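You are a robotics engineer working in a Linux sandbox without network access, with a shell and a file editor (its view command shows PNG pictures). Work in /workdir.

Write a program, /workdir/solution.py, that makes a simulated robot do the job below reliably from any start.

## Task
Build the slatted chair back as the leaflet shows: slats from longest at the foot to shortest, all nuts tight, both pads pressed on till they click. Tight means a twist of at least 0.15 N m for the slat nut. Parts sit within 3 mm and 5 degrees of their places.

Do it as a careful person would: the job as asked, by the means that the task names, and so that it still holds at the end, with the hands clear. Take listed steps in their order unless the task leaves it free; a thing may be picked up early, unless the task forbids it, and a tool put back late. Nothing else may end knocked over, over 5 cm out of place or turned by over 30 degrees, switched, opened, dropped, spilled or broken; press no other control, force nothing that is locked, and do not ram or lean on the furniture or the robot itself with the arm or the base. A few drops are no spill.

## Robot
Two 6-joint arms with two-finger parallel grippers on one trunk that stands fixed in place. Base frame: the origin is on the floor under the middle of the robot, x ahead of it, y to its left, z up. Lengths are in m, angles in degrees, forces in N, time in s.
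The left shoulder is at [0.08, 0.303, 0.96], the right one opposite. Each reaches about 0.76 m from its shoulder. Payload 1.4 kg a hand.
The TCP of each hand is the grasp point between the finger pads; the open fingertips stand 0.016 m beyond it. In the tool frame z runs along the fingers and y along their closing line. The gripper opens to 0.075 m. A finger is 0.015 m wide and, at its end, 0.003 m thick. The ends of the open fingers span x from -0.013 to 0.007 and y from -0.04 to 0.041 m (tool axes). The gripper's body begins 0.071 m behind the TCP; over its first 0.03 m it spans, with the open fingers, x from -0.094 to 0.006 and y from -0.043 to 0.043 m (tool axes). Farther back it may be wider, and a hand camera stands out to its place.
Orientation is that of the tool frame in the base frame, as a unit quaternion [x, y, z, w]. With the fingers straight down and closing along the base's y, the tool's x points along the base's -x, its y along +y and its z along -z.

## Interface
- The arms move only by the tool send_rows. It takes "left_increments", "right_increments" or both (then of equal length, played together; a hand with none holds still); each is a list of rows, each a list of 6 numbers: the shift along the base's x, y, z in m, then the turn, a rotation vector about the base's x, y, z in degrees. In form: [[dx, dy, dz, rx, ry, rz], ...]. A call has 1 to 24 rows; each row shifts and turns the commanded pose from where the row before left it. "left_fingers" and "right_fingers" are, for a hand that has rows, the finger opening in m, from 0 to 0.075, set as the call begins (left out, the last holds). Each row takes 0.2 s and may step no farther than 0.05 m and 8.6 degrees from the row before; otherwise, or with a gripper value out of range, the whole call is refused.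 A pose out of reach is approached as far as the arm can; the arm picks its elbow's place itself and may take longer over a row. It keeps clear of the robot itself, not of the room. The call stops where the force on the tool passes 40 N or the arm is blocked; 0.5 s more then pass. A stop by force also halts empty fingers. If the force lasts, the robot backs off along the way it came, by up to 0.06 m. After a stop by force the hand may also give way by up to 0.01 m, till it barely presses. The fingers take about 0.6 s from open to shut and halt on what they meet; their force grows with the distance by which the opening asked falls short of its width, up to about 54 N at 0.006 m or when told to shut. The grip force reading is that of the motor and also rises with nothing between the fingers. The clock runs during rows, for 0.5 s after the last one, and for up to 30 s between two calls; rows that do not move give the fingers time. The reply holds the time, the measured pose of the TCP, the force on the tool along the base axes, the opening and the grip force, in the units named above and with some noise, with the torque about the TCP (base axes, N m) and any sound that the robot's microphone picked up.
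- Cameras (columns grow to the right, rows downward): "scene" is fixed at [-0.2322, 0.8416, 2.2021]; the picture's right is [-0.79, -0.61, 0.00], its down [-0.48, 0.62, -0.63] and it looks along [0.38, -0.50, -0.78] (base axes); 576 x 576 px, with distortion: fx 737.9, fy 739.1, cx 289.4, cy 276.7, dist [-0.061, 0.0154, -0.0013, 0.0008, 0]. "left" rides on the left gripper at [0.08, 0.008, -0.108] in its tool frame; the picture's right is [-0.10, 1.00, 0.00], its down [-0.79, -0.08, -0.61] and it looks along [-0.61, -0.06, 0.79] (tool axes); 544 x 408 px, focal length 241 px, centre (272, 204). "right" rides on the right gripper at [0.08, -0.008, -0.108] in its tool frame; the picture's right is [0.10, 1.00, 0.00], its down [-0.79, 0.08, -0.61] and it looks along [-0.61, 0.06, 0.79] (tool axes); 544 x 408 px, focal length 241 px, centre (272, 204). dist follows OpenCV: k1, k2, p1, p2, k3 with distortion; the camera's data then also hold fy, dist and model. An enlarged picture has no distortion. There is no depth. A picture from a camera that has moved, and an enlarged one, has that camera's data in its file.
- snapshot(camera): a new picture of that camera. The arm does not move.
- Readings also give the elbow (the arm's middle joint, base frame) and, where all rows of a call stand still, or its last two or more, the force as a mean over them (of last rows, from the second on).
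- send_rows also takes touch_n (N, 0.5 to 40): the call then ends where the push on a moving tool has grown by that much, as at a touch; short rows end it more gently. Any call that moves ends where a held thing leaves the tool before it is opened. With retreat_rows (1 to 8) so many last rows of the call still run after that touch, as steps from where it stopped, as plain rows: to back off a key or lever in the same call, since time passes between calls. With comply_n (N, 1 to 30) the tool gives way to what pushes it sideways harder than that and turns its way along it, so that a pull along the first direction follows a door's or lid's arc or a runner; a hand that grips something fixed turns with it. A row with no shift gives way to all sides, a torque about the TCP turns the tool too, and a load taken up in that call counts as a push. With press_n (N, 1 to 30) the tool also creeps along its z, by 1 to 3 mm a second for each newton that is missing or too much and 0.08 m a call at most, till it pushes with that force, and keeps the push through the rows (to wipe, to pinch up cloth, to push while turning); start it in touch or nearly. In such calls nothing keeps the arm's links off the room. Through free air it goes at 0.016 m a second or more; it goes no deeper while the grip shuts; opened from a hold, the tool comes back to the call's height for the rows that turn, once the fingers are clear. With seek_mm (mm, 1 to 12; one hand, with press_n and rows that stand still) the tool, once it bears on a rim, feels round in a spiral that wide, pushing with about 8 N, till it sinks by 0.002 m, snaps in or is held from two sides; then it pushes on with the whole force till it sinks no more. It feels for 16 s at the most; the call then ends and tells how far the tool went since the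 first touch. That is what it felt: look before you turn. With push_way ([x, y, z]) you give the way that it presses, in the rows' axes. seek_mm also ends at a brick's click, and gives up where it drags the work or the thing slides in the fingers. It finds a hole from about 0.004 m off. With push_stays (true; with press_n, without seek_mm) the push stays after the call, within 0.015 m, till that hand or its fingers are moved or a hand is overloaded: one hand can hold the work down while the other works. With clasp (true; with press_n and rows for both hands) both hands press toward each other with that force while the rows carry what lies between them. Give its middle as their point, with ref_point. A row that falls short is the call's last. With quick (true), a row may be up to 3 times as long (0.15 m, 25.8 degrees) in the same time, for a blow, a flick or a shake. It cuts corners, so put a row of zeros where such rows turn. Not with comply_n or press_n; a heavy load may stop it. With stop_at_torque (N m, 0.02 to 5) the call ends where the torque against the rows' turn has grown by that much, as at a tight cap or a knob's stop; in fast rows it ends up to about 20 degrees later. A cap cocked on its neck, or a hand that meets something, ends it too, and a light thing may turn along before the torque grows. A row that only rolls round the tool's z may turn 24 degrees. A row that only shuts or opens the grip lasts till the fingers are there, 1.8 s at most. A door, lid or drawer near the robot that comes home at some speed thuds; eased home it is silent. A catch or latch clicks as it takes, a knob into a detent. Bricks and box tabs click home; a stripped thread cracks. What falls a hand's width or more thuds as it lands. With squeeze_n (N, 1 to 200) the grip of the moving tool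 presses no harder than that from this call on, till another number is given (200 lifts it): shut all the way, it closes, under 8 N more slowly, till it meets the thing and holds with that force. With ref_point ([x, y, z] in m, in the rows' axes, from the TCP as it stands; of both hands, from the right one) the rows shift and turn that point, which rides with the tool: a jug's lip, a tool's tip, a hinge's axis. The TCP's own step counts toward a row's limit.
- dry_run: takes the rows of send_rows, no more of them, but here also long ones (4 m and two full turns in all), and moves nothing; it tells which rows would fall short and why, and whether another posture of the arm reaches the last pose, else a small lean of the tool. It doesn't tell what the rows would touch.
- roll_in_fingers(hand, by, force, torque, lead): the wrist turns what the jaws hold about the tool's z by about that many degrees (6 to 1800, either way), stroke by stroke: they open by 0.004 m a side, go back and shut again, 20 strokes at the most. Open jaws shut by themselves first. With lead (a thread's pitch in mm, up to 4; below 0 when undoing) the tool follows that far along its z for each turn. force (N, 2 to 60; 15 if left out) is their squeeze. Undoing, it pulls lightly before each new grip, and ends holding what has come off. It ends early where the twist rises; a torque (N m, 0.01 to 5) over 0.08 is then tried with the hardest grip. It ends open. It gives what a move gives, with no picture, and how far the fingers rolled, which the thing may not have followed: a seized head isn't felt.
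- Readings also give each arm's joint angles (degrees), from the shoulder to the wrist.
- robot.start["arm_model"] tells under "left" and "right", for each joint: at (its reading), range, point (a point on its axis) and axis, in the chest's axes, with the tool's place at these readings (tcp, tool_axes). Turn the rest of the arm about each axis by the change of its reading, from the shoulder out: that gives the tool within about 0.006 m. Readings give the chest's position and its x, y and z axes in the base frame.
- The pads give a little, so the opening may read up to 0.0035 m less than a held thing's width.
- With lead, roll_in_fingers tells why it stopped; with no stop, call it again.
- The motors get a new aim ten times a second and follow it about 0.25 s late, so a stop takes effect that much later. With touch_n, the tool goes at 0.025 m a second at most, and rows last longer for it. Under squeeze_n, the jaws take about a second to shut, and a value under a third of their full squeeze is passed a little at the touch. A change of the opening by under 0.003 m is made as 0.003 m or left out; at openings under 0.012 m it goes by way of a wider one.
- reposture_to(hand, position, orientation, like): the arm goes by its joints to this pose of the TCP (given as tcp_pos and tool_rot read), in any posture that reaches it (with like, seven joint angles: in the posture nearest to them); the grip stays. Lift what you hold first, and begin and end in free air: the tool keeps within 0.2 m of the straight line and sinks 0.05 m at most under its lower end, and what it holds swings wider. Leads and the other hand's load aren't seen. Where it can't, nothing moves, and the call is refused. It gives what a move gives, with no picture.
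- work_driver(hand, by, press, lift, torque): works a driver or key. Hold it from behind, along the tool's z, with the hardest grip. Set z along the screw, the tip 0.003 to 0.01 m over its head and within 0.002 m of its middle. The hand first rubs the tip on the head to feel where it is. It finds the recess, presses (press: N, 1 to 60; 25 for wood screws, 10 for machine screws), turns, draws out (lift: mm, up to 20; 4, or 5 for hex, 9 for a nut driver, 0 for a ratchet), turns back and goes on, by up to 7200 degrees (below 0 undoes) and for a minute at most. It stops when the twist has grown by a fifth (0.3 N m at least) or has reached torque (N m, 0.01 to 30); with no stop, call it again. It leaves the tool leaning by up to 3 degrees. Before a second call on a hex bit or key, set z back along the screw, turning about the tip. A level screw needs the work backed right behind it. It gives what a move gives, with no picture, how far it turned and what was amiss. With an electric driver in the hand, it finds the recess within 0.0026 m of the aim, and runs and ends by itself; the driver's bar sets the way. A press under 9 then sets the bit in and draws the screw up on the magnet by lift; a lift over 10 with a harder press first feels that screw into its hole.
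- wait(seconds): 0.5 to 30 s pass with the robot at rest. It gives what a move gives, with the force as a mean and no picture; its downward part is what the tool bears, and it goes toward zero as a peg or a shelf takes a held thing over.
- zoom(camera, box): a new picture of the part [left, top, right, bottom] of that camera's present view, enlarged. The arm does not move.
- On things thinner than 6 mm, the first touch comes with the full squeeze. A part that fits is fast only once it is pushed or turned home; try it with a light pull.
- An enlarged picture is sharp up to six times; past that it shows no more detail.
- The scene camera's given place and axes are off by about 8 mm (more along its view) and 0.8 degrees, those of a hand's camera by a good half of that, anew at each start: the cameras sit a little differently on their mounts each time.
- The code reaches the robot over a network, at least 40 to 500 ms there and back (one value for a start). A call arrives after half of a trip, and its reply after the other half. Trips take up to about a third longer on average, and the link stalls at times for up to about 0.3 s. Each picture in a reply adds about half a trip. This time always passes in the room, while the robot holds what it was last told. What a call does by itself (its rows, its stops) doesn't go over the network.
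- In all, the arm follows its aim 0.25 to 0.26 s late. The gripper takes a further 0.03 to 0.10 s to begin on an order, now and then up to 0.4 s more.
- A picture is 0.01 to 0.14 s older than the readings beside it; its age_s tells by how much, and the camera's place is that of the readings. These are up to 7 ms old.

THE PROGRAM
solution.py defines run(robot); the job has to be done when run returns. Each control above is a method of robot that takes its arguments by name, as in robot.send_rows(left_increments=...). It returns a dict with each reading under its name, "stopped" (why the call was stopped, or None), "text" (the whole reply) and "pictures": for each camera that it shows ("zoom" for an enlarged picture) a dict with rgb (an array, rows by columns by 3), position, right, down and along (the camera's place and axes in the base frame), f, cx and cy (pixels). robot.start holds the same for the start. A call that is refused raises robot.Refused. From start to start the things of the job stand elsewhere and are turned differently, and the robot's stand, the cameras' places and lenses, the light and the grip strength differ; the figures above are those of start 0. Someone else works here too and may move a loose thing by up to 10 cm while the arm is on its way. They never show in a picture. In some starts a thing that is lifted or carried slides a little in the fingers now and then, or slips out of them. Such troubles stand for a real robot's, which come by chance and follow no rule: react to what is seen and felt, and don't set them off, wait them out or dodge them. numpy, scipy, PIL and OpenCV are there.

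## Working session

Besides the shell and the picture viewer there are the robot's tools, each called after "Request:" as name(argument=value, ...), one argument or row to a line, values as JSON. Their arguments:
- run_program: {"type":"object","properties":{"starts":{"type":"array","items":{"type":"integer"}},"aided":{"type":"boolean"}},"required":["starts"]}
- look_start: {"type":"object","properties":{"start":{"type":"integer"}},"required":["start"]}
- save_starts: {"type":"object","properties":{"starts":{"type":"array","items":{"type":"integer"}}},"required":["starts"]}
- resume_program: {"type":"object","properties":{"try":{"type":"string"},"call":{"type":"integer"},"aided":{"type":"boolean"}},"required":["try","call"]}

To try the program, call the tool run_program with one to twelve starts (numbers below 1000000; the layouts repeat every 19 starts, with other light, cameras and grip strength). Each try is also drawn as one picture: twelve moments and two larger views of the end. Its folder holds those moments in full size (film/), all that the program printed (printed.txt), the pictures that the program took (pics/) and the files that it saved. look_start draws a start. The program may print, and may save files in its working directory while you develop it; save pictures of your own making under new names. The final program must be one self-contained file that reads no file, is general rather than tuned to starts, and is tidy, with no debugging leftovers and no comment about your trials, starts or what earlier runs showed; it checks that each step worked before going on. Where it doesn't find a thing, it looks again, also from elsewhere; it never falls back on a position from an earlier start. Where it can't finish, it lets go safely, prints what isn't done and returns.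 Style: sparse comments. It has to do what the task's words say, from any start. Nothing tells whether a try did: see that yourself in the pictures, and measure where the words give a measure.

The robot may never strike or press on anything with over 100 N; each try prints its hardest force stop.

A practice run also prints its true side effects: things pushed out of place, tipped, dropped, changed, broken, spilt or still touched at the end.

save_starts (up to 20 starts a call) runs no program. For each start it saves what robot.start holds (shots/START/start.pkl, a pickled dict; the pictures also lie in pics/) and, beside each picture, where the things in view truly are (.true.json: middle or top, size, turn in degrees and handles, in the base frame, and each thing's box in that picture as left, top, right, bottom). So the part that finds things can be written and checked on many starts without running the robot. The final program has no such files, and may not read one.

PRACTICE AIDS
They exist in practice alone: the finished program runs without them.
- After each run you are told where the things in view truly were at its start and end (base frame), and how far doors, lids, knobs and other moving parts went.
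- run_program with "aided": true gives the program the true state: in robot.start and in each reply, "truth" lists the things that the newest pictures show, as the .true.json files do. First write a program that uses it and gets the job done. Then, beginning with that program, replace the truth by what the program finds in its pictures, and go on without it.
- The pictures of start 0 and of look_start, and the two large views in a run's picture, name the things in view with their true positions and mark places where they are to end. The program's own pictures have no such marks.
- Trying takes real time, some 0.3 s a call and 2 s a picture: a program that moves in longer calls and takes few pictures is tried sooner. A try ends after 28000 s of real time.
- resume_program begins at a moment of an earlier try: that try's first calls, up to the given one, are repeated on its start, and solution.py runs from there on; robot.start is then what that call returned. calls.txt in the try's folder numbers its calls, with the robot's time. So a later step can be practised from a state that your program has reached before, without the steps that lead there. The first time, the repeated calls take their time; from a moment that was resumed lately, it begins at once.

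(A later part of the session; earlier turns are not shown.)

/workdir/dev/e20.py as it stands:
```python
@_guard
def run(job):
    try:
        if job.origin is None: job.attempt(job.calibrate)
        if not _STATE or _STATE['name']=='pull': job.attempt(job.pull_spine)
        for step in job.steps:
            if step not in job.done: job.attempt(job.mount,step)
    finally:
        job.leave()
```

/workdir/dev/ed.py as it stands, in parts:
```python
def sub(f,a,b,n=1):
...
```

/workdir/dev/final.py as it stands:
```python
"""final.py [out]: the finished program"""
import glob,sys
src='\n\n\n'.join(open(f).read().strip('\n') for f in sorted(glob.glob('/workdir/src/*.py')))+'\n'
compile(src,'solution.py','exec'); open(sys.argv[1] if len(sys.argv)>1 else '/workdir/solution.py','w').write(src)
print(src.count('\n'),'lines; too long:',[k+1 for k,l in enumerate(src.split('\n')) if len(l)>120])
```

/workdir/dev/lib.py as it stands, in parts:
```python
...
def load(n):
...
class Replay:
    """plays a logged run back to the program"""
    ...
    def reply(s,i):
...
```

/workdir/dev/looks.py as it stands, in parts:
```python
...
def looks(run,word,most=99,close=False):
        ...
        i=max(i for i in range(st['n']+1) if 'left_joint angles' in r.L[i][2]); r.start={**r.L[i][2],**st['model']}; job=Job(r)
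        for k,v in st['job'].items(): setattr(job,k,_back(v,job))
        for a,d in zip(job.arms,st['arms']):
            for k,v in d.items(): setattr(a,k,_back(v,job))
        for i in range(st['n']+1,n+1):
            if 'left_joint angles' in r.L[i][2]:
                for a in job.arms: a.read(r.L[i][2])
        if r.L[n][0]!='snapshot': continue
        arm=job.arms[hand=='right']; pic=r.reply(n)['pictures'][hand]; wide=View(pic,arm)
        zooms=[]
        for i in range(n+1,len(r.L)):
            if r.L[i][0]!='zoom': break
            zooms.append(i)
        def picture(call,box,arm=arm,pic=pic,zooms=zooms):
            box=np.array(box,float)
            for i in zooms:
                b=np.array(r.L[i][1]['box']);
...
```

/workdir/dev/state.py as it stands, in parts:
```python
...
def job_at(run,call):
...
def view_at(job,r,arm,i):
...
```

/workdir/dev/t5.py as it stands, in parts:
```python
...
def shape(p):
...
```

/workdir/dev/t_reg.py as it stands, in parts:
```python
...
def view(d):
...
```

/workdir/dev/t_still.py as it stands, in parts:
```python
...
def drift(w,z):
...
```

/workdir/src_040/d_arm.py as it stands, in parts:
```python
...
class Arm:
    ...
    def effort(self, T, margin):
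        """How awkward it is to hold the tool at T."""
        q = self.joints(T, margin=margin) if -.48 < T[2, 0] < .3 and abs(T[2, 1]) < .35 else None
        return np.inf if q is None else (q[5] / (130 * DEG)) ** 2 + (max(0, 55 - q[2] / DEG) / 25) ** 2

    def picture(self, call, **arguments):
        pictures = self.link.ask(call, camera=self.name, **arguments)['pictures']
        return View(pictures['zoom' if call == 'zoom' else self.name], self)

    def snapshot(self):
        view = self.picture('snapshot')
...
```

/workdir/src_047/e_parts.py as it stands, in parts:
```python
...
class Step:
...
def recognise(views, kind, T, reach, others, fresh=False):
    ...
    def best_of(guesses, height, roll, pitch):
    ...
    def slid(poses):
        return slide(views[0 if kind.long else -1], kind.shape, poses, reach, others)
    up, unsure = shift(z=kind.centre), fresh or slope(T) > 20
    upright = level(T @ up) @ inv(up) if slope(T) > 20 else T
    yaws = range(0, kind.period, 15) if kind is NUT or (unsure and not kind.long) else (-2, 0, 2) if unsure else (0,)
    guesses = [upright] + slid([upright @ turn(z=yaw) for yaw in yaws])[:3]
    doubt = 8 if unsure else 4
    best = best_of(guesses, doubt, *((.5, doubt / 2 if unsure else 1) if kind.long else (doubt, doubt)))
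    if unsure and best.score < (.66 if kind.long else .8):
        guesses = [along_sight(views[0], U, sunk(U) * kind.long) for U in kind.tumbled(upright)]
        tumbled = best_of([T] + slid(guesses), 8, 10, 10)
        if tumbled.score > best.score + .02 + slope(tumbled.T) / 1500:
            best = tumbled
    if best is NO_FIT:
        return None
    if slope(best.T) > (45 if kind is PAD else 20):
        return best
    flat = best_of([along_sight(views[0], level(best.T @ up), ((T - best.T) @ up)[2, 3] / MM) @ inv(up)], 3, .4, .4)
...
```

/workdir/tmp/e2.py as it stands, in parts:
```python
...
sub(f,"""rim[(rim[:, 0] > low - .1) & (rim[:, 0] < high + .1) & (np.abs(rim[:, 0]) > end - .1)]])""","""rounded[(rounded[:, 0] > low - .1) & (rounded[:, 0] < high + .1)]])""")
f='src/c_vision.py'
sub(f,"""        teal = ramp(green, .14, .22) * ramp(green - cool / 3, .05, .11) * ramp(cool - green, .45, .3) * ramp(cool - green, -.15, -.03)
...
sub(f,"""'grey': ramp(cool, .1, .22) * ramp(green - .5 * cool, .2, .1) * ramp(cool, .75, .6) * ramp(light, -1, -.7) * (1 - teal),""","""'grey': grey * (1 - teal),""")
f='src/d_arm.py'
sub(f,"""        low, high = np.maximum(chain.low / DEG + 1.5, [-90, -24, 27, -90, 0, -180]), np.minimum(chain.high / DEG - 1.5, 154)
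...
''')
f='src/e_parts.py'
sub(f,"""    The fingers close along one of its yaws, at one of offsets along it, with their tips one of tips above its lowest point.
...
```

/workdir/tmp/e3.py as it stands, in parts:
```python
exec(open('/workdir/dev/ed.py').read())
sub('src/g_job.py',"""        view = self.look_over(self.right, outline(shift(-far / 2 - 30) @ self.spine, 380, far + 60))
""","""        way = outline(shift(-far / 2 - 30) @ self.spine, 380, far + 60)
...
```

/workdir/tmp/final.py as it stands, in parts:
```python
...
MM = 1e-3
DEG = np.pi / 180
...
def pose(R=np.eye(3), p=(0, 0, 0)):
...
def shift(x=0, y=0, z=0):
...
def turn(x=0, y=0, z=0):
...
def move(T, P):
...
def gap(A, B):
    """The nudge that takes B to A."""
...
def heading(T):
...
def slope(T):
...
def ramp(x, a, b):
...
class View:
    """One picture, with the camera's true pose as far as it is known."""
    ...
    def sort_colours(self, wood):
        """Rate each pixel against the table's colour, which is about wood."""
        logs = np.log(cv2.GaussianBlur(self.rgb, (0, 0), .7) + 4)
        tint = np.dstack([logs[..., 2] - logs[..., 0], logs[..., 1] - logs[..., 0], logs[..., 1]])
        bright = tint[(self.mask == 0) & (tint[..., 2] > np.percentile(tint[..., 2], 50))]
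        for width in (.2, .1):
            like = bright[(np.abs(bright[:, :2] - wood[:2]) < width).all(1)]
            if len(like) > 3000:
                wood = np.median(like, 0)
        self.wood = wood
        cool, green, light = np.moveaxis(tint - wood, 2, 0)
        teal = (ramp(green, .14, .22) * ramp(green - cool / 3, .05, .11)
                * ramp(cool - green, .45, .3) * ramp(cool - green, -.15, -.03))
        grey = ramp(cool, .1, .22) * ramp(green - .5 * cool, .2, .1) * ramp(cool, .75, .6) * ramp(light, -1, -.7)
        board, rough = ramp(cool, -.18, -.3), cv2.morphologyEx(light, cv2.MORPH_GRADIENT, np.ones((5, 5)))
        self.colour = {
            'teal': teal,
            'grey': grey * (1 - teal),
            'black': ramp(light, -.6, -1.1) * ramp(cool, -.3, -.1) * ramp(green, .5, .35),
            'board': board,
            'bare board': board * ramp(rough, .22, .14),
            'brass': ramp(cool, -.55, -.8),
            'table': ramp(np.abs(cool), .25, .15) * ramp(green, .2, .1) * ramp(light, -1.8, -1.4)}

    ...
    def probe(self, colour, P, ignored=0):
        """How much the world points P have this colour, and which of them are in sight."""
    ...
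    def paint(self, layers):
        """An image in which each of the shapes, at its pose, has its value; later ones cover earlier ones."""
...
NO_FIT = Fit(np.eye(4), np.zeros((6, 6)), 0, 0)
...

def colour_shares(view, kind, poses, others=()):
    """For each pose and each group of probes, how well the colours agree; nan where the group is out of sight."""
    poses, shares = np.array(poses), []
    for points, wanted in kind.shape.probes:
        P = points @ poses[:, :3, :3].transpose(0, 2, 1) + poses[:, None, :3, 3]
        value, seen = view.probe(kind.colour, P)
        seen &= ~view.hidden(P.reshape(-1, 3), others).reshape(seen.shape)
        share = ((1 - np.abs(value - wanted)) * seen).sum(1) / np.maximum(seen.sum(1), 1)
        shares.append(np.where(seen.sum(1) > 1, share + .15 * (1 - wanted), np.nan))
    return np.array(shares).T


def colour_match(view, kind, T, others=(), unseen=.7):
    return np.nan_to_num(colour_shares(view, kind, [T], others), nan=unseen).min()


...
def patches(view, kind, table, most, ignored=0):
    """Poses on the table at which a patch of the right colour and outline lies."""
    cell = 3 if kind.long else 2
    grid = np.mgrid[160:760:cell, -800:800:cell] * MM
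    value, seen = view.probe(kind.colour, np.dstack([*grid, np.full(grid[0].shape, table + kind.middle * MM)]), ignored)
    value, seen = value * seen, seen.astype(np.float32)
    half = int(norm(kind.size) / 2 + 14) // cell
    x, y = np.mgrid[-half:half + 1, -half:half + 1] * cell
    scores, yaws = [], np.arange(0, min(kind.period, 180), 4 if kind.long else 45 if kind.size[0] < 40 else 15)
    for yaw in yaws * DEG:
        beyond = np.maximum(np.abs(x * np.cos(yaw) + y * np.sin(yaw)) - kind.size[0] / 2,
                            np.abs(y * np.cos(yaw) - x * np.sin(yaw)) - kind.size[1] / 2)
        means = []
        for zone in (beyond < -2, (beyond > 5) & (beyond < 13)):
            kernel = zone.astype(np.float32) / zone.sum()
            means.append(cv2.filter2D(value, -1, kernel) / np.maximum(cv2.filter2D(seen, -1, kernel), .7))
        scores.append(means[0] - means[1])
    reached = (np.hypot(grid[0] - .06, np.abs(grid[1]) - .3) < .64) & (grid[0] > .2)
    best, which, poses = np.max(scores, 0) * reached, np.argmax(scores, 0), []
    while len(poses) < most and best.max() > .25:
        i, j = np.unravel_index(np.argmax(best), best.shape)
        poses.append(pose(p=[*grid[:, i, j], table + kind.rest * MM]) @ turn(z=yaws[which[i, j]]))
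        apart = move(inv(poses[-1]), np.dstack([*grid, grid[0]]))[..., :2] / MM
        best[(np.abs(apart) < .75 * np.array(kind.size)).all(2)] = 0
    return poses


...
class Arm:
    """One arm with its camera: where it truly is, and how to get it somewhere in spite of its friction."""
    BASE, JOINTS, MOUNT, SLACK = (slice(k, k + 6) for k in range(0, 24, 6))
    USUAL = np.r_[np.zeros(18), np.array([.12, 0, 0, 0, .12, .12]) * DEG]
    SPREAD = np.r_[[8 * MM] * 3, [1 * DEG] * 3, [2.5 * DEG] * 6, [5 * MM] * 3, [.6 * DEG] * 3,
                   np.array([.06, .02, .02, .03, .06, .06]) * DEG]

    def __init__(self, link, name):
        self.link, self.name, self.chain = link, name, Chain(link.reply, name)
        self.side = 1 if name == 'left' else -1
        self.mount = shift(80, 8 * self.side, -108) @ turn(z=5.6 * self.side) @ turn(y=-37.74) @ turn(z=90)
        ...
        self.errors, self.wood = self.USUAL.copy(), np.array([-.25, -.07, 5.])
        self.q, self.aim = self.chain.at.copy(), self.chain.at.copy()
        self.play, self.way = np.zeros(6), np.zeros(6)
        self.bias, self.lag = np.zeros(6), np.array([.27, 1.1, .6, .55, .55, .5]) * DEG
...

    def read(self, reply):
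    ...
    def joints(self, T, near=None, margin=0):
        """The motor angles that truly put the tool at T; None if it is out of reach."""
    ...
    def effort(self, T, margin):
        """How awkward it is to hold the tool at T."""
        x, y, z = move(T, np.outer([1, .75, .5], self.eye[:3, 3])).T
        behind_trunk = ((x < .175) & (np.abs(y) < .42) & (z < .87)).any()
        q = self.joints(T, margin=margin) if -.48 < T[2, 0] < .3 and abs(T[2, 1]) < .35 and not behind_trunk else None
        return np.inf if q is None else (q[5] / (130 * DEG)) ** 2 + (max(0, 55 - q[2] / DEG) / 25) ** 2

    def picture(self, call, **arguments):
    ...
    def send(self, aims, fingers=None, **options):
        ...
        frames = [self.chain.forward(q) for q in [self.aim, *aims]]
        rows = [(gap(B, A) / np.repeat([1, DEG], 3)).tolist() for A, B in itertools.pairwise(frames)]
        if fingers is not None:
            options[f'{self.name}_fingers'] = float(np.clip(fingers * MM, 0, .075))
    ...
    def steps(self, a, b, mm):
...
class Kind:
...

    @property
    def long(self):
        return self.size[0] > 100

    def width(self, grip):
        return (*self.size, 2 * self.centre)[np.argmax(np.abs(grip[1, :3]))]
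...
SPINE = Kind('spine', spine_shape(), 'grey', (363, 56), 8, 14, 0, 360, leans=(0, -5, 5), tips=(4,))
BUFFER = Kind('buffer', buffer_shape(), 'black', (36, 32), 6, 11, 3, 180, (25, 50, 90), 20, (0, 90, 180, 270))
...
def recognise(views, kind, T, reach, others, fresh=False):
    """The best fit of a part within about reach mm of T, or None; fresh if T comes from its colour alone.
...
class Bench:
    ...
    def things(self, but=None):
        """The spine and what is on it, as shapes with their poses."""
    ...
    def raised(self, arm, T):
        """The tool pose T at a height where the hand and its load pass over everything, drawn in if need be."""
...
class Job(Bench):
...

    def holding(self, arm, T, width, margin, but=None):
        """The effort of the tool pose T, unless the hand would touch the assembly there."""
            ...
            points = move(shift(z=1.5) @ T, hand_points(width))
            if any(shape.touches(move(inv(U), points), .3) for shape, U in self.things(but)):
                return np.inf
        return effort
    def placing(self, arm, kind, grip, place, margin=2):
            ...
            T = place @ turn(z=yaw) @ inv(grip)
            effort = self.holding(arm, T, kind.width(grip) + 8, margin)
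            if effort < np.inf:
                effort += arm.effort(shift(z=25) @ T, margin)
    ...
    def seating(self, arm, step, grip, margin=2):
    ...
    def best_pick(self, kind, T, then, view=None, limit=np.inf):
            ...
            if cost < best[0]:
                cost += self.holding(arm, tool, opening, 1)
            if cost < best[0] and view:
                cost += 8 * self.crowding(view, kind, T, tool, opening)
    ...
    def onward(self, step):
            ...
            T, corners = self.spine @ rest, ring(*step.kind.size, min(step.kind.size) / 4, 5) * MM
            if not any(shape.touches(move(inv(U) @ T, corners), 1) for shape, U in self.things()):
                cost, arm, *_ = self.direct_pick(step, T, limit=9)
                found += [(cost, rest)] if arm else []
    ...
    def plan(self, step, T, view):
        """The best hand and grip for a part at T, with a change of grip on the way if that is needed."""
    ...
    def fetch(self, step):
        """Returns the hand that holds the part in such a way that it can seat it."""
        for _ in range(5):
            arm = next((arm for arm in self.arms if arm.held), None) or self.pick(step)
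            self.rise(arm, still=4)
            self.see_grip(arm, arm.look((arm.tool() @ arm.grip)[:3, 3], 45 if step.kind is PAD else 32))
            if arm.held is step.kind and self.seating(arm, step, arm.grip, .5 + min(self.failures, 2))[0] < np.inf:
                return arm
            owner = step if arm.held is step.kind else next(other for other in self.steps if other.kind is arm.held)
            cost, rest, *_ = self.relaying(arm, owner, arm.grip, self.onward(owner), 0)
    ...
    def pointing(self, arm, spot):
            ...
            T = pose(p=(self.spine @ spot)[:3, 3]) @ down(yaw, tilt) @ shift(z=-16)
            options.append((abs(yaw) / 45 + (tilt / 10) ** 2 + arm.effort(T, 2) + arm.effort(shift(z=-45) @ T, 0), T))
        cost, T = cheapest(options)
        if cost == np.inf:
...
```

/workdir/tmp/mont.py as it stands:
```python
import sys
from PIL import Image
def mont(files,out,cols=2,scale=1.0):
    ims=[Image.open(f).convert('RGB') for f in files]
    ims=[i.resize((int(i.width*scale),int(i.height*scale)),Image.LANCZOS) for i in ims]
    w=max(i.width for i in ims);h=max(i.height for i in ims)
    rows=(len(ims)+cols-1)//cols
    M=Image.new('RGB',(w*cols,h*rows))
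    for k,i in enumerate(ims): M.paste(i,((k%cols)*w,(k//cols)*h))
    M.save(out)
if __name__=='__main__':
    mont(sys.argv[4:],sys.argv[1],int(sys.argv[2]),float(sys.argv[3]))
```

```bash
cd /workdir; python3 - <<'E'
exec(open('/workdir/dev/ed.py').read())
sub('src/d_arm.py','''        rows = [(gap(B, A) / np.repeat([1, DEG], 3)).tolist() for A, B in itertools.pairwise(frames)]
''','''        # The robot rounds each row; what that leaves over is carried on, so that the aim does not drift.
        sums = self.owed + np.cumsum([gap(B, A) / np.repeat([1, DEG], 3) for A, B in itertools.pairwise(frames)], 0)
        rounded = np.round(sums / self.GRAIN) * self.GRAIN
        rows, self.owed = np.diff(rounded, axis=0, prepend=0).tolist(), sums[-1] - rounded[-1]
''')
sub('src/d_arm.py','''                   np.array([.06, .02, .02, .03, .06, .06]) * DEG]

''','''                   np.array([.06, .02, .02, .03, .06, .06]) * DEG]
    GRAIN = np.repeat([1e-4, 1e-2], 3)

''')
sub('src/d_arm.py','''        self.q, self.aim = self.chain.at.copy(), self.chain.at.copy()
''','''        self.q, self.aim, self.owed = self.chain.at.copy(), self.chain.at.copy(), np.zeros(6)
''')
sub('src/d_arm.py','''        x, y, z = move(T, np.outer([1, .75, .5], self.eye[:3, 3])).T
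        behind_trunk = ((x < .175) & (np.abs(y) < .42) & (z < .87)).any()
        q = self.joints(T, margin=margin) if -.48 < T[2, 0] < .3 and abs(T[2, 1]) < .35 and not behind_trunk else None
        return np.inf if q is None else (q[5] / (130 * DEG)) ** 2 + (max(0, 55 - q[2] / DEG) / 25) ** 2
''','''        q = self.joints(T, margin=margin) if -.48 < T[2, 0] < .3 and abs(T[2, 1]) < .35 else None
        return np.inf if q is None else (q[5] / (130 * DEG)) ** 2 + (max(0, 55 - q[2] / DEG) / 25) ** 2

    def blind(self, T):
        """Whether the trunk is in the camera's way with the tool at T."""
        x, y, z = move(T, np.outer([1, .75, .5], self.eye[:3, 3])).T
        return ((x < .175) & (np.abs(y) < .42) & (z < .87)).any()
''')
sub('src/g_job.py','''    def holding(self, arm, T, width, margin, but=None):''','''    def holding(self, arm, T, width, margin):''')
sub('src/g_job.py','''for shape, U in self.things(but)):
                return np.inf''','''for shape, U in self.things()):
                return np.inf''')
sub('src/g_job.py','''            effort = self.holding(arm, T, kind.width(grip) + 8, margin)
''','''            effort = np.inf if arm.blind(T) else self.holding(arm, T, kind.width(grip) + 8, margin)
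''')
sub('src/g_job.py','''                cost += self.holding(arm, tool, opening, 1)
''','''                cost += self.holding(arm, tool, opening, 1) + 3 * arm.blind(tool)
''')
sub('src/g_job.py','''            options.append((abs(yaw) / 45 + (tilt / 10) ** 2 + arm.effort(T, 2) + arm.effort(shift(z=-45) @ T, 0), T))
''','''            effort = np.inf if arm.blind(T) else arm.effort(T, 2) + arm.effort(shift(z=-45) @ T, 0)
            options.append((abs(yaw) / 45 + (tilt / 10) ** 2 + effort, T))
''')
sub('src/g_job.py','''        """Returns the hand that holds the part in such a way that it can seat it."""
        for _ in range(5):
''','''        """Returns the hand that holds the part in such a way that it can seat it; a grip that keeps failing is changed."""
        stale = self.failures % 4 == 3 and any(arm.held for arm in self.arms)
        for _ in range(5):
''')
sub('src/g_job.py','''            if arm.held is step.kind and self.seating(arm, step, arm.grip, .5 + min(self.failures, 2))[0] < np.inf:
                return arm
''','''            margin = .5 + min(self.failures, 2)
            if arm.held is step.kind and not stale and self.seating(arm, step, arm.grip, margin)[0] < np.inf:
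                return arm
            stale = False
''')
sub('src/g_job.py','''"""Returns the hand that holds the part in such a way that it can seat it; a grip that keeps failing is changed."""''','''"""Returns the hand that holds the part so that it can seat it; a grip that keeps failing is changed."""''')
# shade
sub('src/c_vision.py','''        self.colour = {
''','''        black = ramp(light, -.6, -1.1) * ramp(cool, -.3, -.1) * ramp(green, .5, .35)
        self.colour = {
''')
sub('src/c_vision.py','''            'black': ramp(light, -.6, -1.1) * ramp(cool, -.3, -.1) * ramp(green, .5, .35),
''','''            'black': black,
            'black in shadow': black * np.maximum(ramp(cool, .11, .17), ramp(light, -1.3, -1.7)),
''')
sub('src/c_vision.py','''def colour_shares(view, kind, poses, others=()):''','''def colour_shares(view, kind, poses, others=(), shade=None):''')
sub('src/c_vision.py','''        value, seen = view.probe(kind.colour, P)
''','''        value, seen = view.probe(shade or kind.colour, P)
''')
sub('src/c_vision.py','''    return np.nan_to_num(colour_shares(view, kind, [T], others), nan=unseen).min()
''','''    return max(np.nan_to_num(colour_shares(view, kind, [T], others, shade), nan=unseen).min() for shade in kind.shades)
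''')
sub('src/c_vision.py','''    value, seen = view.probe(kind.colour, np.dstack([*grid, np.full(grid[0].shape, table + kind.middle * MM)]), ignored)
    value, seen = value * seen, seen.astype(np.float32)
''','''    plane = np.dstack([*grid, np.full(grid[0].shape, table + kind.middle * MM)])
    values, (seen, *_) = zip(*(view.probe(shade, plane, ignored) for shade in kind.shades))
    values, seen = [value * seen for value in values], seen.astype(np.float32)
''')
sub('src/c_vision.py','''            means.append(cv2.filter2D(value, -1, kernel) / np.maximum(cv2.filter2D(seen, -1, kernel), .7))
        scores.append(means[0] - means[1])
    reached = (np.hypot(grid[0] - .06, np.abs(grid[1]) - .3) < .64) & (grid[0] > .2)
''','''            sums = np.array([cv2.filter2D(value, -1, kernel) for value in values])
            means.append(sums / np.maximum(cv2.filter2D(seen, -1, kernel), .7))
        scores.append((means[0] - means[1]).max(0))
    reached = (np.hypot(grid[0] - .06, np.abs(grid[1]) - .3) < .64) & (grid[0] > .18)
''')
sub('src/c_vision.py','''np.mgrid[160:760:cell''','''np.mgrid[142:760:cell''')
sub('src/e_parts.py','''    def width(self, grip):''','''    @property
    def shades(self):
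        return ('black', 'black in shadow') if self.colour == 'black' else (self.colour,)

    def width(self, grip):''')
E
python3 dev/final.py tmp/final.py; cd dev; cat > t_77.py <<'E'
from looks import *
for n,job,arm,wide,step,now,off in []: pass
job,r=job_at('47_77',196)
arm=job.right
wide=view_at(job,r,arm,197)
kinds = [SPINE] + [step.kind for step in job.fitted]
layers = [(shape, T, other.colour == 'black') for other, (shape, T) in zip(kinds, job.things())]
P=patches(wide,BUFFER,job.table,10,wide.paint(layers))
for T in P: print(T[:3,3]/MM,colour_match(wide,BUFFER,T,job.things(),0))
f=recognise([wide],BUFFER,P[0],12,job.things(),True); print(f and (f.score,f.T[:3,3]/MM))
step=job.steps[3]
for T in [f.T]+[pose(p=[x,y,.7465])@turn(z=a) for x in(.19,.205) for y in(-.45,-.3,-.11,.05) for a in (0,45)]:
    c,a,tool,grip=job.plan(step,T,None); print(T[:2,3],round(heading(T)),'%.1f'%c,a and (a.name,round(heading(tool@turn(y=180))),round(np.degrees(np.arcsin(tool[2,0]))),a.joints(job.raised(a,tool)) is not None))
E
python3 t_77.py 2>&1 | cut -c1-200 | head -40
```

```text
1893 lines; too long: []
replayed to 196 log ends
[ 204.   -228.    748.69] 1.0
[656.   380.   748.69] 0.8503295580546061
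[ 556.   -310.    748.69] 0.4320519765218099
[ 530.   -416.    748.69] 0.6178545422024198
[574.   186.   748.69] 0.444848895072937
[ 528.   -456.    748.69] 0.5604040225346884
[638.   218.   748.69] 0.2975495457649231
[ 468.   -428.    748.69] 0.6644744714101156
[ 436.   -420.    748.69] 0.65
[ 436.   -388.    748.69] 0.7069360653559367
(np.float64(0.8024873071373012), array([ 208.88, -223.3 ,  744.95]))
[ 0.21 -0.22] -91 1.0 ('right', -1, 16, True)
[ 0.19 -0.45] 0 0.4 ('right', -90, 8, True)
[ 0.19 -0.45] 45 0.4 ('right', -45, 8, True)
[ 0.19 -0.3 ] 0 3.8 ('right', 0, 8, True)
[ 0.19 -0.3 ] 45 3.4 ('right', -45, 8, True)
[ 0.19 -0.11] 0 3.8 ('right', 0, 0, True)
[ 0.19 -0.11] 45 3.8 ('right', -45, 8, True)
[0.19 0.05] 0 3.9 ('right', 0, 0, True)
[0.19 0.05] 45 4.4 ('right', 45, 16, True)
[ 0.2  -0.45] 0 0.3 ('right', -90, 0, True)
[ 0.2  -0.45] 45 0.4 ('right', -45, 8, True)
[ 0.2 -0.3] 0 3.7 ('right', 0, 0, True)
[ 0.2 -0.3] 45 0.8 ('right', 45, 8, True)
[ 0.2  -0.11] 0 3.8 ('right', 0, 0, True)
[ 0.2  -0.11] 45 0.8 ('right', 45, 8, True)
[0.2  0.05] 0 3.9 ('right', 0, 0, True)
[0.2  0.05] 45 0.8 ('right', 45, 8, True)
```

```bash
cd /workdir/dev; (KIND=buffer timeout 500 python3 t_reg.py 40_38 40_41 40_44 40_47 40_48 40_49 40_50 40_52 40_53 40_55 > ../tmp/r1.txt 2>&1 &  KIND=pad timeout 500 python3 t_reg.py 40_38 40_41 40_44 40_47 40_48 40_50 40_52 40_53 40_55 > ../tmp/r2.txt 2>&1; wait); cut -c1-150 ../tmp/r1.txt | head -40; cut -c1-150 ../tmp/r2.txt | head -20
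```

```text
40_38 same 12
40_41 0 74 parts_in buffer | old 0.79 d5 tilt 96/0 | new 0.74 d4 tilt 0/0 7.1 mm
40_41 1 77 pick buffer | old None | new 0.77 d2 tilt 0/0 
40_41 same 15
40_44 same 14
40_47 same 13
40_48 same 14
40_49 0 83 parts_in buffer | old 0.79 d3 tilt 92/0 | new 0.72 d3 tilt 0/0 8.2 mm
40_49 1 86 pick buffer | old None | new 0.77 d2 tilt 1/0 
40_49 same 18
40_50 same 14
40_52 same 16
40_53 same 12
40_55 0 72 parts_in buffer | old 0.81 d5 tilt 96/0 | new 0.78 d5 tilt 0/0 7.8 mm
40_55 1 75 pick buffer | old 0.73 d8 tilt 101/0 | new 0.79 d5 tilt 0/0 2.4 mm
40_55 31 243 parts_in buffer | old 0.68 d124 tilt 101/0 | new None 
40_55 32 250 parts_in buffer | old 0.77 d212 tilt 33/90 | new None 
40_55 39 257 parts_in buffer | old 0.72 d232 tilt 35/90 | new None 
40_55 57 283 pick buffer | old 0.69 d7 tilt 90/90 | new 0.77 d7 tilt 90/90 11.6 mm
40_55 same 55
40_38 same 7
40_41 same 6
40_44 same 7
40_47 same 8
40_48 same 9
40_50 same 7
40_52 same 7
40_53 same 7
40_55 same 10
```

```bash
cd /workdir/dev; python3 multi.py '47_77|buffer 4|0|extra long slat'
```

```text
resume 047_start77 call 195 time 394.2
```

Request:
resume_program(
  try="047_start77",
  call=195,
  aided=true,
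)

```text
start 77: the program ran to its end; ended at 667 s after 122 calls; force stops 0; side effects: none; picture: runs/048_start77/film.png
truly, at the start (base frame, m): backrest spine middle [0.325, 0.001, 0.764], turned -92.0 degrees; rubber buffer middle [0.233, -0.436, 0.746], turned -80.0 degrees; extra long slat middle [0.325, 0.234, 0.778], turned -90.0 degrees; rubber buffer middle [0.239, -0.327, 0.746], turned 45.0 degrees; long slat middle [0.325, 0.444, 0.774], turned -90.0 degrees; rubber buffer middle [0.34, -0.405, 0.755], turned -128.0 degrees; medium slat middle [0.325, 0.374, 0.772], turned -90.0 degrees; rubber buffer middle [0.227, -0.218, 0.746], turned 89.0 degrees; short slat middle [0.325, 0.304, 0.769], turned -90.0 degrees; slat nut middle [0.388, -0.24, 0.762], turned -90.0 degrees; slat nut middle [0.388, -0.304, 0.762], turned -90.0 degrees; slat nut middle [0.388, -0.368, 0.762], turned -90.0 degrees; slat nut middle [0.38, -0.458, 0.756], turned -121.0 degrees; lumbar pad middle [0.462, -0.276, 0.763], turned 0.0 degrees; lumbar pad middle [0.462, -0.396, 0.763], turned 0.0 degrees; buffer board middle [0.4, -0.336, 0.751], turned -90.0 degrees
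truly, at the end (base frame, m): backrest spine middle [0.325, 0.0, 0.764], turned -92.0 degrees; rubber buffer middle [0.328, 0.089, 0.762], turned 88.0 degrees; extra long slat middle [0.328, 0.089, 0.785], turned -93.0 degrees; rubber buffer middle [0.322, -0.071, 0.762], turned 88.0 degrees; long slat middle [0.325, 0.444, 0.774], turned -90.0 degrees; rubber buffer middle [0.325, 0.009, 0.762], turned -92.0 degrees; medium slat middle [0.325, 0.374, 0.772], turned -90.0 degrees; rubber buffer middle [0.318, -0.151, 0.762], turned 89.0 degrees; short slat middle [0.325, 0.304, 0.769], turned -90.0 degrees; slat nut middle [0.387, -0.24, 0.762], turned -90.0 degrees; slat nut middle [0.387, -0.304, 0.762], turned -90.0 degrees; slat nut middle [0.387, -0.368, 0.762], turned -90.0 degrees; slat nut middle [0.38, -0.458, 0.756], turned -121.0 degrees; lumbar pad middle [0.461, -0.276, 0.763], turned 0.0 degrees; lumbar pad middle [0.461, -0.396, 0.763], turned 0.0 degrees; slat board middle [0.325, 0.339, 0.753], turned -90.0 degrees
```

```bash
cd /workdir; grep -v "spine change\|none at" runs/048_start77/trace.txt | cut -c1-165 | head -60; cd dev; python3 - <<'E'
from lib import *
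L=load('48_77')
k=[k for n,k,r in L if n=='send_rows'][3]; print({a:(v[:2]+v[-2:] if isinstance(v,list) else v) for a,v in k.items()})
E
```

```text
   0  395.3 ===== buffer 4
   2  399.4 look right [ 308.53 -336.23] from [ 226.65 -342.59  964.53] yaw -0.7 slope 12.8
  11  434.3 look left [656. 380.] from [568.41 376.02 917.  ] yaw 0.2 slope 20.2
  15  447.8 look left [660. 122.] from [505.09 150.06 955.15] yaw -0.4 slope 18.8
  23  478.2 look right [ 470. -428.] from [ 449.94 -418.94  917.44] yaw -0.5 slope 10.1
  33  516.2 look right [ 238.53 -276.23] from [ 218.11 -265.14 1015.53] yaw -0.0 slope 0.3
  34  516.2 recognise buffer 0.78 n 554 [ 208.4  -224.59  747.26] yaw 88.3 slope 0.5 moved [ 4.4  -0.59 -1.43  0.25  0.4  -1.69]
  34  516.2 plan [ 208.4  -224.59  747.26] yaw 88.3 slope 0.5 cost 3.2 ('right', 'tool yaw -2 tilt 0 lean 0')
  37  524.8 recognise buffer 0.81 n 524 [ 207.62 -224.31  746.69] yaw 88.1 slope 0.4 moved [-0.78  0.28 -0.57 -0.28 -0.04 -0.2 ]
  37  524.8 plan [ 207.62 -224.31  746.69] yaw 88.1 slope 0.4 cost 3.2 ('right', 'tool yaw -2 tilt 0 lean -0')
  39  531.0 pushed: miss [-0.85  0.33  2.18  0.04  0.24 -0.23] force [-0.11 -0.36  0.62]
  39  531.0 land from [-0.85  0.33  2.18  0.04  0.24 -0.23]
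  40  531.0    ! ["right hand out of reach, approached as far as the arm can: row 1 (row 1: the arm would meet the robot's body; "]
  41  532.1    ! ["right hand out of reach, approached as far as the arm can: row 1 (row 1: the arm would meet the robot's body; "]
  42  533.2    ! ["right hand out of reach, approached as far as the arm can: row 1 (row 1: the arm would meet the robot's body; "]
  43  534.4    ! ["right hand out of reach, approached as far as the arm can: row 1 (row 1: the arm would meet the robot's body; "]
  44  535.5    ! ["right hand out of reach, approached as far as the arm can: row 1 (row 1: the arm would meet the robot's body; "]
  45  536.7    ! ["right hand out of reach, approached as far as the arm can: row 1 (row 1: the arm would meet the robot's body; "]
  46  537.9    ! ["right hand out of reach, approached as far as the arm can: row 1 (row 1: the arm would meet the robot's body; "]
  47  539.0    ! ["right hand out of reach, approached as far as the arm can: row 1 (row 1: the arm would meet the robot's body; "]
  48  540.1    ! ["right hand out of reach, approached as far as the arm can: row 1 (row 1: the arm would meet the robot's body; "]
  49  541.2    ! ["right hand out of reach, approached as far as the arm can: row 1 (row 1: the arm would meet the robot's body; "]
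  50  542.4    ! ["right hand out of reach, approached as far as the arm can: row 1 (row 1: the arm would meet the robot's body; "]
  50  543.5 landed    [ 0.22 -0.06  1.86 -0.26 -0.19 -0.15] pulses 10 [ 0.4 -0.6  0.2]
  51  546.1 grasp right miss [ 1.    0.26  1.69 -0.18 -0.39 -0.15] width 34.6
  55  549.8 grip change [ 0.17  0.24  1.2   1.05 -0.16  0.91] score 0.84
  55  549.8 insert right
  58  554.1 grip change [ 0.03 -0.03 -0.05  0.05  0.04  0.12] score 0.84
  58  554.1 sight: part at [ 2.84 -2.89 54.66  1.04  0.32]
  61  561.8 pushed: miss [ 0.28  0.03  0.32  0.08 -0.13 -0.04] force [ 0.08 -0.52  0.79]
  63  561.8 grip change [-0.05  0.    0.03 -0.03 -0.13 -0.  ] score 0.84
  63  561.8 sight: part at [-0.5  -0.36  4.51  1.01 -0.01]
  63  561.8 land from [-0.5  -0.36  5.31  0.   -0.5  -0.08]
  70  573.5 landed    [-0.44 -0.14 -0.79 -0.07 -0.23 -0.04] pulses 6 [-0.42 -0.49  1.3 ]
  73  578.9 pushed: miss [ 0.28  0.02  0.51 -0.06 -0.13  0.18] force [ 0.18 -0.05  1.08]
  75  578.9 grip change [-0.17  0.06  0.14 -0.33 -0.32 -0.22] score 0.84
  75  578.9 sight: part at [ 0.35 -0.03 -8.77 -0.75  0.39]
  76  582.8 pushed: miss [-0.11 -0.55  2.63  0.22 -0.3   0.36] force [-1.02 -0.31  4.66]
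  81  590.3 recognise buffer 0.78 n 440 [ 300.78 -158.07  762.7 ] yaw -91.6 slope 0.2 moved [-1.03 -0.2   1.54  0.27 -0.49  1.34]
  81  590.3 sits True [ 0.03 -0.08  0.01  0.27 -0.49  1.34]
  81  590.3 ===== extra long slat
  84  600.6 look left [308.53 323.77] from [ 266.25  261.59 1014.67] yaw 91.1 slope 12.9
  85  600.6 recognise extra long slat 0.69 n 1174 [310.62 229.5  767.65] yaw -0.7 slope 0.3 moved [ 0.4   2.13  0.96  0.3  -0.01 -3.72]
  85  600.6 plan [310.62 229.5  767.65] yaw -0.7 slope 0.3 cost 0.9 ('left', 'tool yaw -1 tilt -8 lean 0')
  88  609.4 recognise extra long slat 0.74 n 639 [312.59 227.85 768.2 ] yaw -0.6 slope 0.7 moved [ 1.97 -1.65  0.55  0.2   0.52  0.08]
  88  609.4 plan [312.59 227.85 768.2 ] yaw -0.6 slope 0.7 cost 0.3 ('left', 'tool yaw -1 tilt 0 lean 0')
  90  615.8 pushed: miss [-1.44  0.22 -0.5   0.2   0.37  0.03] force [0.04 0.16 1.25]
  91  617.5 grasp left miss [-1.18 -0.4  -0.9   0.02  0.24  0.02] width 39.4
  94  620.3 grip change [-0.56 -0.1   0.45  0.65 -0.37  0.04] score 0.78
  94  620.3 insert left
  97  624.6 grip change [ 0.    0.03 -0.08  0.07 -0.06 -0.03] score 0.78
  97  624.6 sight: part at [-0.83  1.01 61.02 -0.37  0.45]
 100  632.7 pushed: miss [-0.72  0.71 -1.15  0.24  0.13  0.1 ] force [-0.16  0.2  -0.56]
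 102  632.7 grip change [-0.05 -0.05 -0.06 -0.02 -0.12  0.03] score 0.78
 102  632.7 sight: part at [-0.83  2.16  3.21  0.48  0.03]
 102  632.7 land from [-0.83  2.16  4.01  0.48  0.03  0.31]
 109  644.3 landed    [-0.54  0.23 -2.7   0.15  0.25  0.28] pulses 6 [-0.47  0.86 -0.45]
 110  646.4 pushed: miss [ 0.36 -0.04  2.7   0.01  0.04  0.03] force [ 0.85 -0.42  4.28]
 112  646.4 grip change [-0.06  0.05 -0.09 -0.08 -0.09 -0.03] score 0.79
 112  646.4 sight: part at [-0.18 -0.12 -5.87  0.02 -0.  ]
{'left_increments': [[0.0017000000000000001, 0.0012000000000000001, -0.0025, -0.05, -0.36, 0.25], [-0.0189, 0.0317, -0.0012000000000000001, 0.44, 1.3399999999999999, 3.62], [-0.018400000000000027, 0.030899999999999983, -0.001299999999999999, -1.2299999999999995, 0.639999999999997, 3.6499999999999986], [-0.022899999999999976, 0.029200000000000004, -0.002100000000000001, -1.3099999999999996, 0.4400000000000013, 3.6600000000000037]]}
```

```bash
cd /workdir; sed -n 2,6p runs/048_start77/trace.txt | cut -c1-150; python3 dev/mont.py 1 2 48_77:2,3; grep -n "def recognise" -A3 dev/drv.py | head; grep -n "best" dev/drv.py | cut -c1-220
```

```text
   2  399.4 look right [ 308.53 -336.23] from [ 226.65 -342.59  964.53] yaw -0.7 slope 12.8
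   3  399.4 recognise buffer none at [ 204.   -228.    748.69] yaw 90.0 slope 0.0 best 0.71
   4  399.4 recognise buffer none at [656.   380.   748.69] yaw 45.0 slope 0.0 best 0.60
   5  399.4 recognise buffer none at [ 470.   -428.    748.69] yaw 0.0 slope 0.0 best 0.55
   6  399.4 recognise buffer none at [ 528.   -444.    748.69] yaw 90.0 slope 0.0 best 0.70
98:    def recognise(views,kind,T,*a,**k):
99-        f=r0(views,kind,T,*a,**k)
100-        _log('recognise',kind.name,f'{f.score:.2f} n {f.count} {_p(f.T)} moved {gap(f.T,T)/_UN}' if f else f"none at {_p(T)} best {_G['best']:.2f}")
101-        return f
65:    _wrap(Job,'see_grip',before=g0,after=lambda j,o,arm,views:_log('grip change',gap(arm.grip,_G['g'])/_UN,'score %.2f'%_G['best']))
96:        _G['best']=max(f.score,_G.get('best',0) if _G.get('views') is a[0] and _G.get('shape') is a[1] else 0); _G['views'],_G['shape']=a[:2]
100:        _log('recognise',kind.name,f'{f.score:.2f} n {f.count} {_p(f.T)} moved {gap(f.T,T)/_UN}' if f else f"none at {_p(T)} best {_G['best']:.2f}")
```

View /workdir/tmp/a.png

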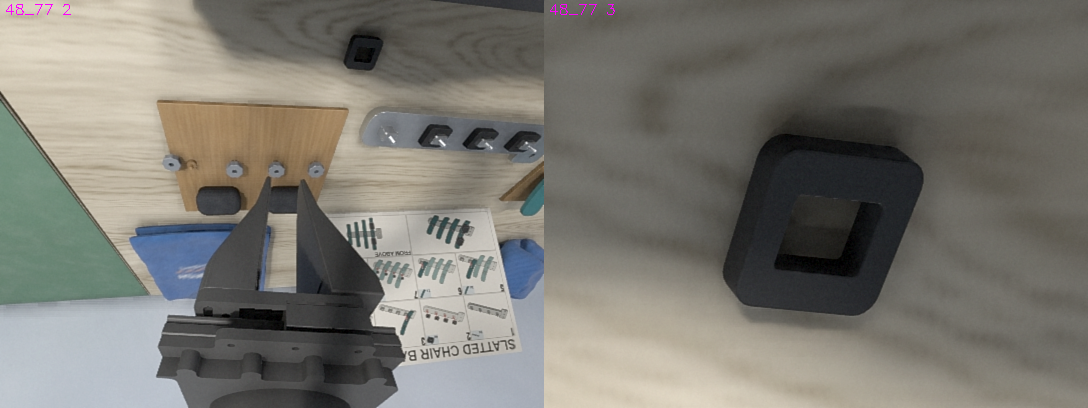

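```bash
cd /workdir/dev; cat > t_77.py <<'E'
from looks import *
job,r=job_at('47_77',196)
arm=job.right; r2=Replay('48_77'); arm.read(r2.L[1][2])
wide=View(r2.reply(2)['pictures']['right'],arm); zoom=View(r2.reply(3)['pictures']['zoom'],arm)
T=pose(p=[.204,-.228,.74869])@turn(z=90)
f0=fit
def fit(*a,**k):
    f=f0(*a,**k); print('%.2f'%f.score,f.count,f.T[:3,3]/MM,round(heading(f.T)),round(slope(f.T)),[colour_shares(wide,BUFFER,[f.T],job.things(),s)[0] for s in BUFFER.shades]); return f
import lib; lib.fit=fit
print(recognise([wide,zoom],BUFFER,T,12,job.things(),True))
print([(len(p),w) for p,w in BUFFER.shape.probes])
E
python3 t_77.py 2>&1 | cut -c1-200 | head -30; grep -n "def buffer_shape" -A14 ../src/b_shapes.py
```

```text
replayed to 196 log ends
0.64 554 [ 208.05 -224.29  748.2 ] 92 18 [array([1.  , 0.53]), array([1.  , 1.14])]
0.64 554 [ 208.14 -224.17  747.93] 92 18 [array([1.  , 0.53]), array([1.  , 1.14])]
0.60 526 [ 207.74 -225.92  753.24] -93 24 [array([1.  , 0.57]), array([1.  , 1.15])]
0.50 554 [ 209.86 -222.29  746.  ] 171 14 [array([1.  , 0.53]), array([0.9 , 1.15])]
0.64 554 [ 208.02 -224.32  748.31] 92 18 [array([1.  , 0.53]), array([1.  , 1.14])]
0.59 534 [ 209.35 -225.71  755.19] 86 35 [array([1.  , 0.57]), array([1.  , 1.14])]
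0.60 272 [ 206.66 -228.51  756.82] -163 92 [array([1.  , 0.29]), array([0.98, 0.73])]
0.62 270 [ 205.81 -241.34  759.46] -114 87 [array([1.  , 0.48]), array([1.  , 0.62])]
0.61 486 [ 209.44 -226.63  755.24] 85 31 [array([1.  , 0.57]), array([1.  , 1.13])]
0.54 540 [ 209.3  -219.8   745.93] -4 24 [array([1.  , 0.53]), array([0.95, 1.15])]
0.66 276 [ 217.49 -211.09  721.28] 105 103 [array([1.  , 0.31]), array([0.99, 0.88])]
0.64 274 [ 215.98 -223.06  721.64] 163 101 [array([1.  , 0.48]), array([1. , 0.8])]
0.43 432 [ 212.73 -213.24  727.  ] -127 49 [array([1.  , 0.34]), array([1.  , 0.57])]
0.64 554 [ 207.81 -224.42  749.01] -88 19 [array([1.  , 0.53]), array([1.  , 1.14])]
0.59 506 [ 205.82 -225.84  751.98] 98 36 [array([1.  , 0.44]), array([1.  , 0.98])]
0.56 554 [ 215.66 -212.94  724.91] 3 37 [array([1. , 0.5]), array([1.  , 1.14])]
0.65 508 [ 208.7  -224.25  746.52] -96 17 [array([1.  , 0.46]), array([1.  , 0.95])]
0.41 428 [ 202.7  -236.82  771.25] 131 51 [array([0.86, 0.49]), array([0.67, 0.81])]
0.56 440 [ 206.39 -229.34  760.9 ] 100 94 [array([1.  , 0.48]), array([1.  , 0.67])]
0.60 546 [ 210.5  -226.71  757.68] -101 59 [array([1.  , 0.49]), array([1.  , 0.99])]
0.55 518 [ 208.66 -235.58  773.42] -8 52 [array([1. , 0.6]), array([1.  , 0.98])]
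0.57 440 [ 208.7  -226.93  753.23] 105 55 [array([0.98, 0.34]), array([0.81, 0.82])]
0.52 472 [ 190.37 -248.99  795.34] -152 56 [array([1.  , 0.29]), array([1.  , 0.82])]
0.53 474 [ 199.05 -227.25  753.19] -176 53 [array([1.  , 0.19]), array([1.  , 0.66])]
0.53 440 [ 216.2  -214.54  725.42] 9 90 [array([1.  , 0.48]), array([1.  , 0.65])]
0.59 552 [ 215.71 -217.6   722.54] 176 10 [array([1.  , 0.48]), array([1.  , 0.94])]
0.53 496 [ 199.82 -234.74  770.28] -168 38 [array([1.  , 0.43]), array([0.98, 0.97])]
0.52 542 [ 211.28 -223.94  744.76] -113 43 [array([1.  , 0.33]), array([1.  , 0.95])]
0.46 462 [ 209.5  -227.55  757.17] 74 86 [array([1.  , 0.47]), array([0.9, 0.7])]
140:def buffer_shape():
141-    s = Shape(1.5)
142-    s.loft([ring(36 - 2 * inset, 32 - 2 * inset, 5 - inset, z) for inset, z in ((.5, 0), (0, .5), (0, 11.5), (.5, 12))],
143-           [s.OUTLINE, s.OUTLINE, s.CREASE, s.CREASE])
144-    s.hole(ring(21.4, 15.4, 1, 11.5, n=2), ring(21.4, 15.4, 1, .5, n=2))
145-    return s.finish([ring(29, 24, 6, 12, n=3)], [ring(54, 50, 16, 6, n=3)])
146-
147-
148-def nut_shape():
149-    s = Shape(1.5)
150-    s.loft([circle(r, z, n=48, lobes=.63) for r, z in ((12.03, 4.1), (12.58, 4.7), (12.58, 13.45), (12.03, 14))],
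151-           [s.CREASE] * 4, False, solid=False)
152-    s.loft([circle(13.2, z, n=16)[1::2] for z in (4.7, 13.45)], [s.NONE, s.NONE], solid=False)
153-    s.loft([circle(r, z) for r, z in ((7.5, 0), (8, .5), (8, 4.1))], [s.OUTLINE, s.CREASE, s.CORNER])
154-    s.solid(np.vstack([circle(12, z) for z in (4.3, 13.4)]))
```

```bash
cd /workdir; python3 - <<'E'
exec(open('/workdir/dev/ed.py').read())
sub('src/e_parts.py','''    if unsure and best.score < (.66 if kind.long else .8):
''','''    if best is NO_FIT and not kind.long:
        best = best_of(guesses, 3, .4, .4)
    if unsure and best.score < (.66 if kind.long else .8):
''')
sub('src/d_arm.py','''        """Whether the trunk is in the camera's way with the tool at T."""
        x, y, z = move(T, np.outer([1, .75, .5], self.eye[:3, 3])).T
        return ((x < .175) & (np.abs(y) < .42) & (z < .87)).any()
''','''        """By how much the trunk is in the camera's way with the tool at T."""
        x, y, z = move(T, np.outer([1, .75, .5], self.eye[:3, 3])).T
        return max(0, np.min([.175 - x, .42 - np.abs(y), .87 - z], 0).max()) / MM
''')
sub('src/g_job.py','''+ 3 * arm.blind(tool)''','''+ arm.blind(tool) / 3''')
E
cd dev; cat >> t_77.py <<'E'
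step=job.steps[3]
for T in [pose(p=[x,y,.7465])@turn(z=a) for x in(.19,.208) for y in(-.3,-.224,-.11) for a in (0,45)]:
    c,a,tool,grip=job.plan(step,T,None); print('P',T[:2,3],round(heading(T)),'%.1f'%c,a and (a.name,round(heading(tool@turn(y=180))),round(np.degrees(np.arcsin(tool[2,0]))),round(a.blind(tool))))
E
python3 t_77.py 2>&1 | cut -c1-120 | grep "^0.[78]\|^Fit\|^None\|^P" | head -20; (KIND=buffer timeout 500 python3 t_reg.py 40_38 40_41 40_44 40_47 40_48 40_49 40_50 40_52 40_53 40_55 > ../tmp/r1b.txt 2>&1 &  (KIND=pad timeout 250 python3 t_reg.py 40_38 40_41 40_44 40_47 40_48 40_50 40_52 40_53 40_55; KIND=nut timeout 300 python3 t_reg.py 40_38 40_41 40_44 40_47 40_48 40_50 40_52 40_53 40_55) > ../tmp/r2b.txt 2>&1; wait); diff ../tmp/r1.txt ../tmp/r1b.txt | cut -c1-150 | head -20; grep -v same ../tmp/r2b.txt | cut -c1-150 | head -20
```

```text
0.80 550 [ 208.73 -224.77  745.97] 88 0 [array([1. , 0.5]), array([1.  , 1.11])]
0.80 550 [ 208.71 -224.82  746.07] 88 0 [array([1. , 0.5]), array([1.  , 1.12])]
0.80 550 [ 208.7  -224.84  746.09] -92 0 [array([1. , 0.5]), array([1.  , 1.12])]
0.80 550 [ 208.73 -224.77  745.97] 88 0 [array([1. , 0.5]), array([1.  , 1.11])]
Fit(T=array([[ 0.04, -1.  ,  0.01,  0.21],
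P [ 0.19 -0.3 ] 0 4.0 ('right', 0, 16, 8)
P [ 0.19 -0.3 ] 45 2.0 ('right', 45, 16, 2)
P [ 0.19 -0.22] 0 4.0 ('right', 0, 16, 8)
P [ 0.19 -0.22] 45 2.0 ('right', 45, 16, 2)
P [ 0.19 -0.11] 0 4.1 ('right', 0, 16, 8)
P [ 0.19 -0.11] 45 2.0 ('right', 45, 16, 2)
P [ 0.21 -0.3 ] 0 1.6 ('right', 0, 16, 1)
P [ 0.21 -0.3 ] 45 0.8 ('right', 45, 8, 0)
P [ 0.21 -0.22] 0 1.6 ('right', 0, 16, 1)
P [ 0.21 -0.22] 45 0.8 ('right', 45, 8, 0)
P [ 0.21 -0.11] 0 1.6 ('right', 0, 16, 1)
P [ 0.21 -0.11] 45 0.8 ('right', 45, 8, 0)
```

```bash
cd /workdir; python3 dev/final.py tmp/final.py; python3 dev/build.py dev/e20.py; rm -rf src_047x; cp -r src src_049
```

```text
1895 lines; too long: []
```

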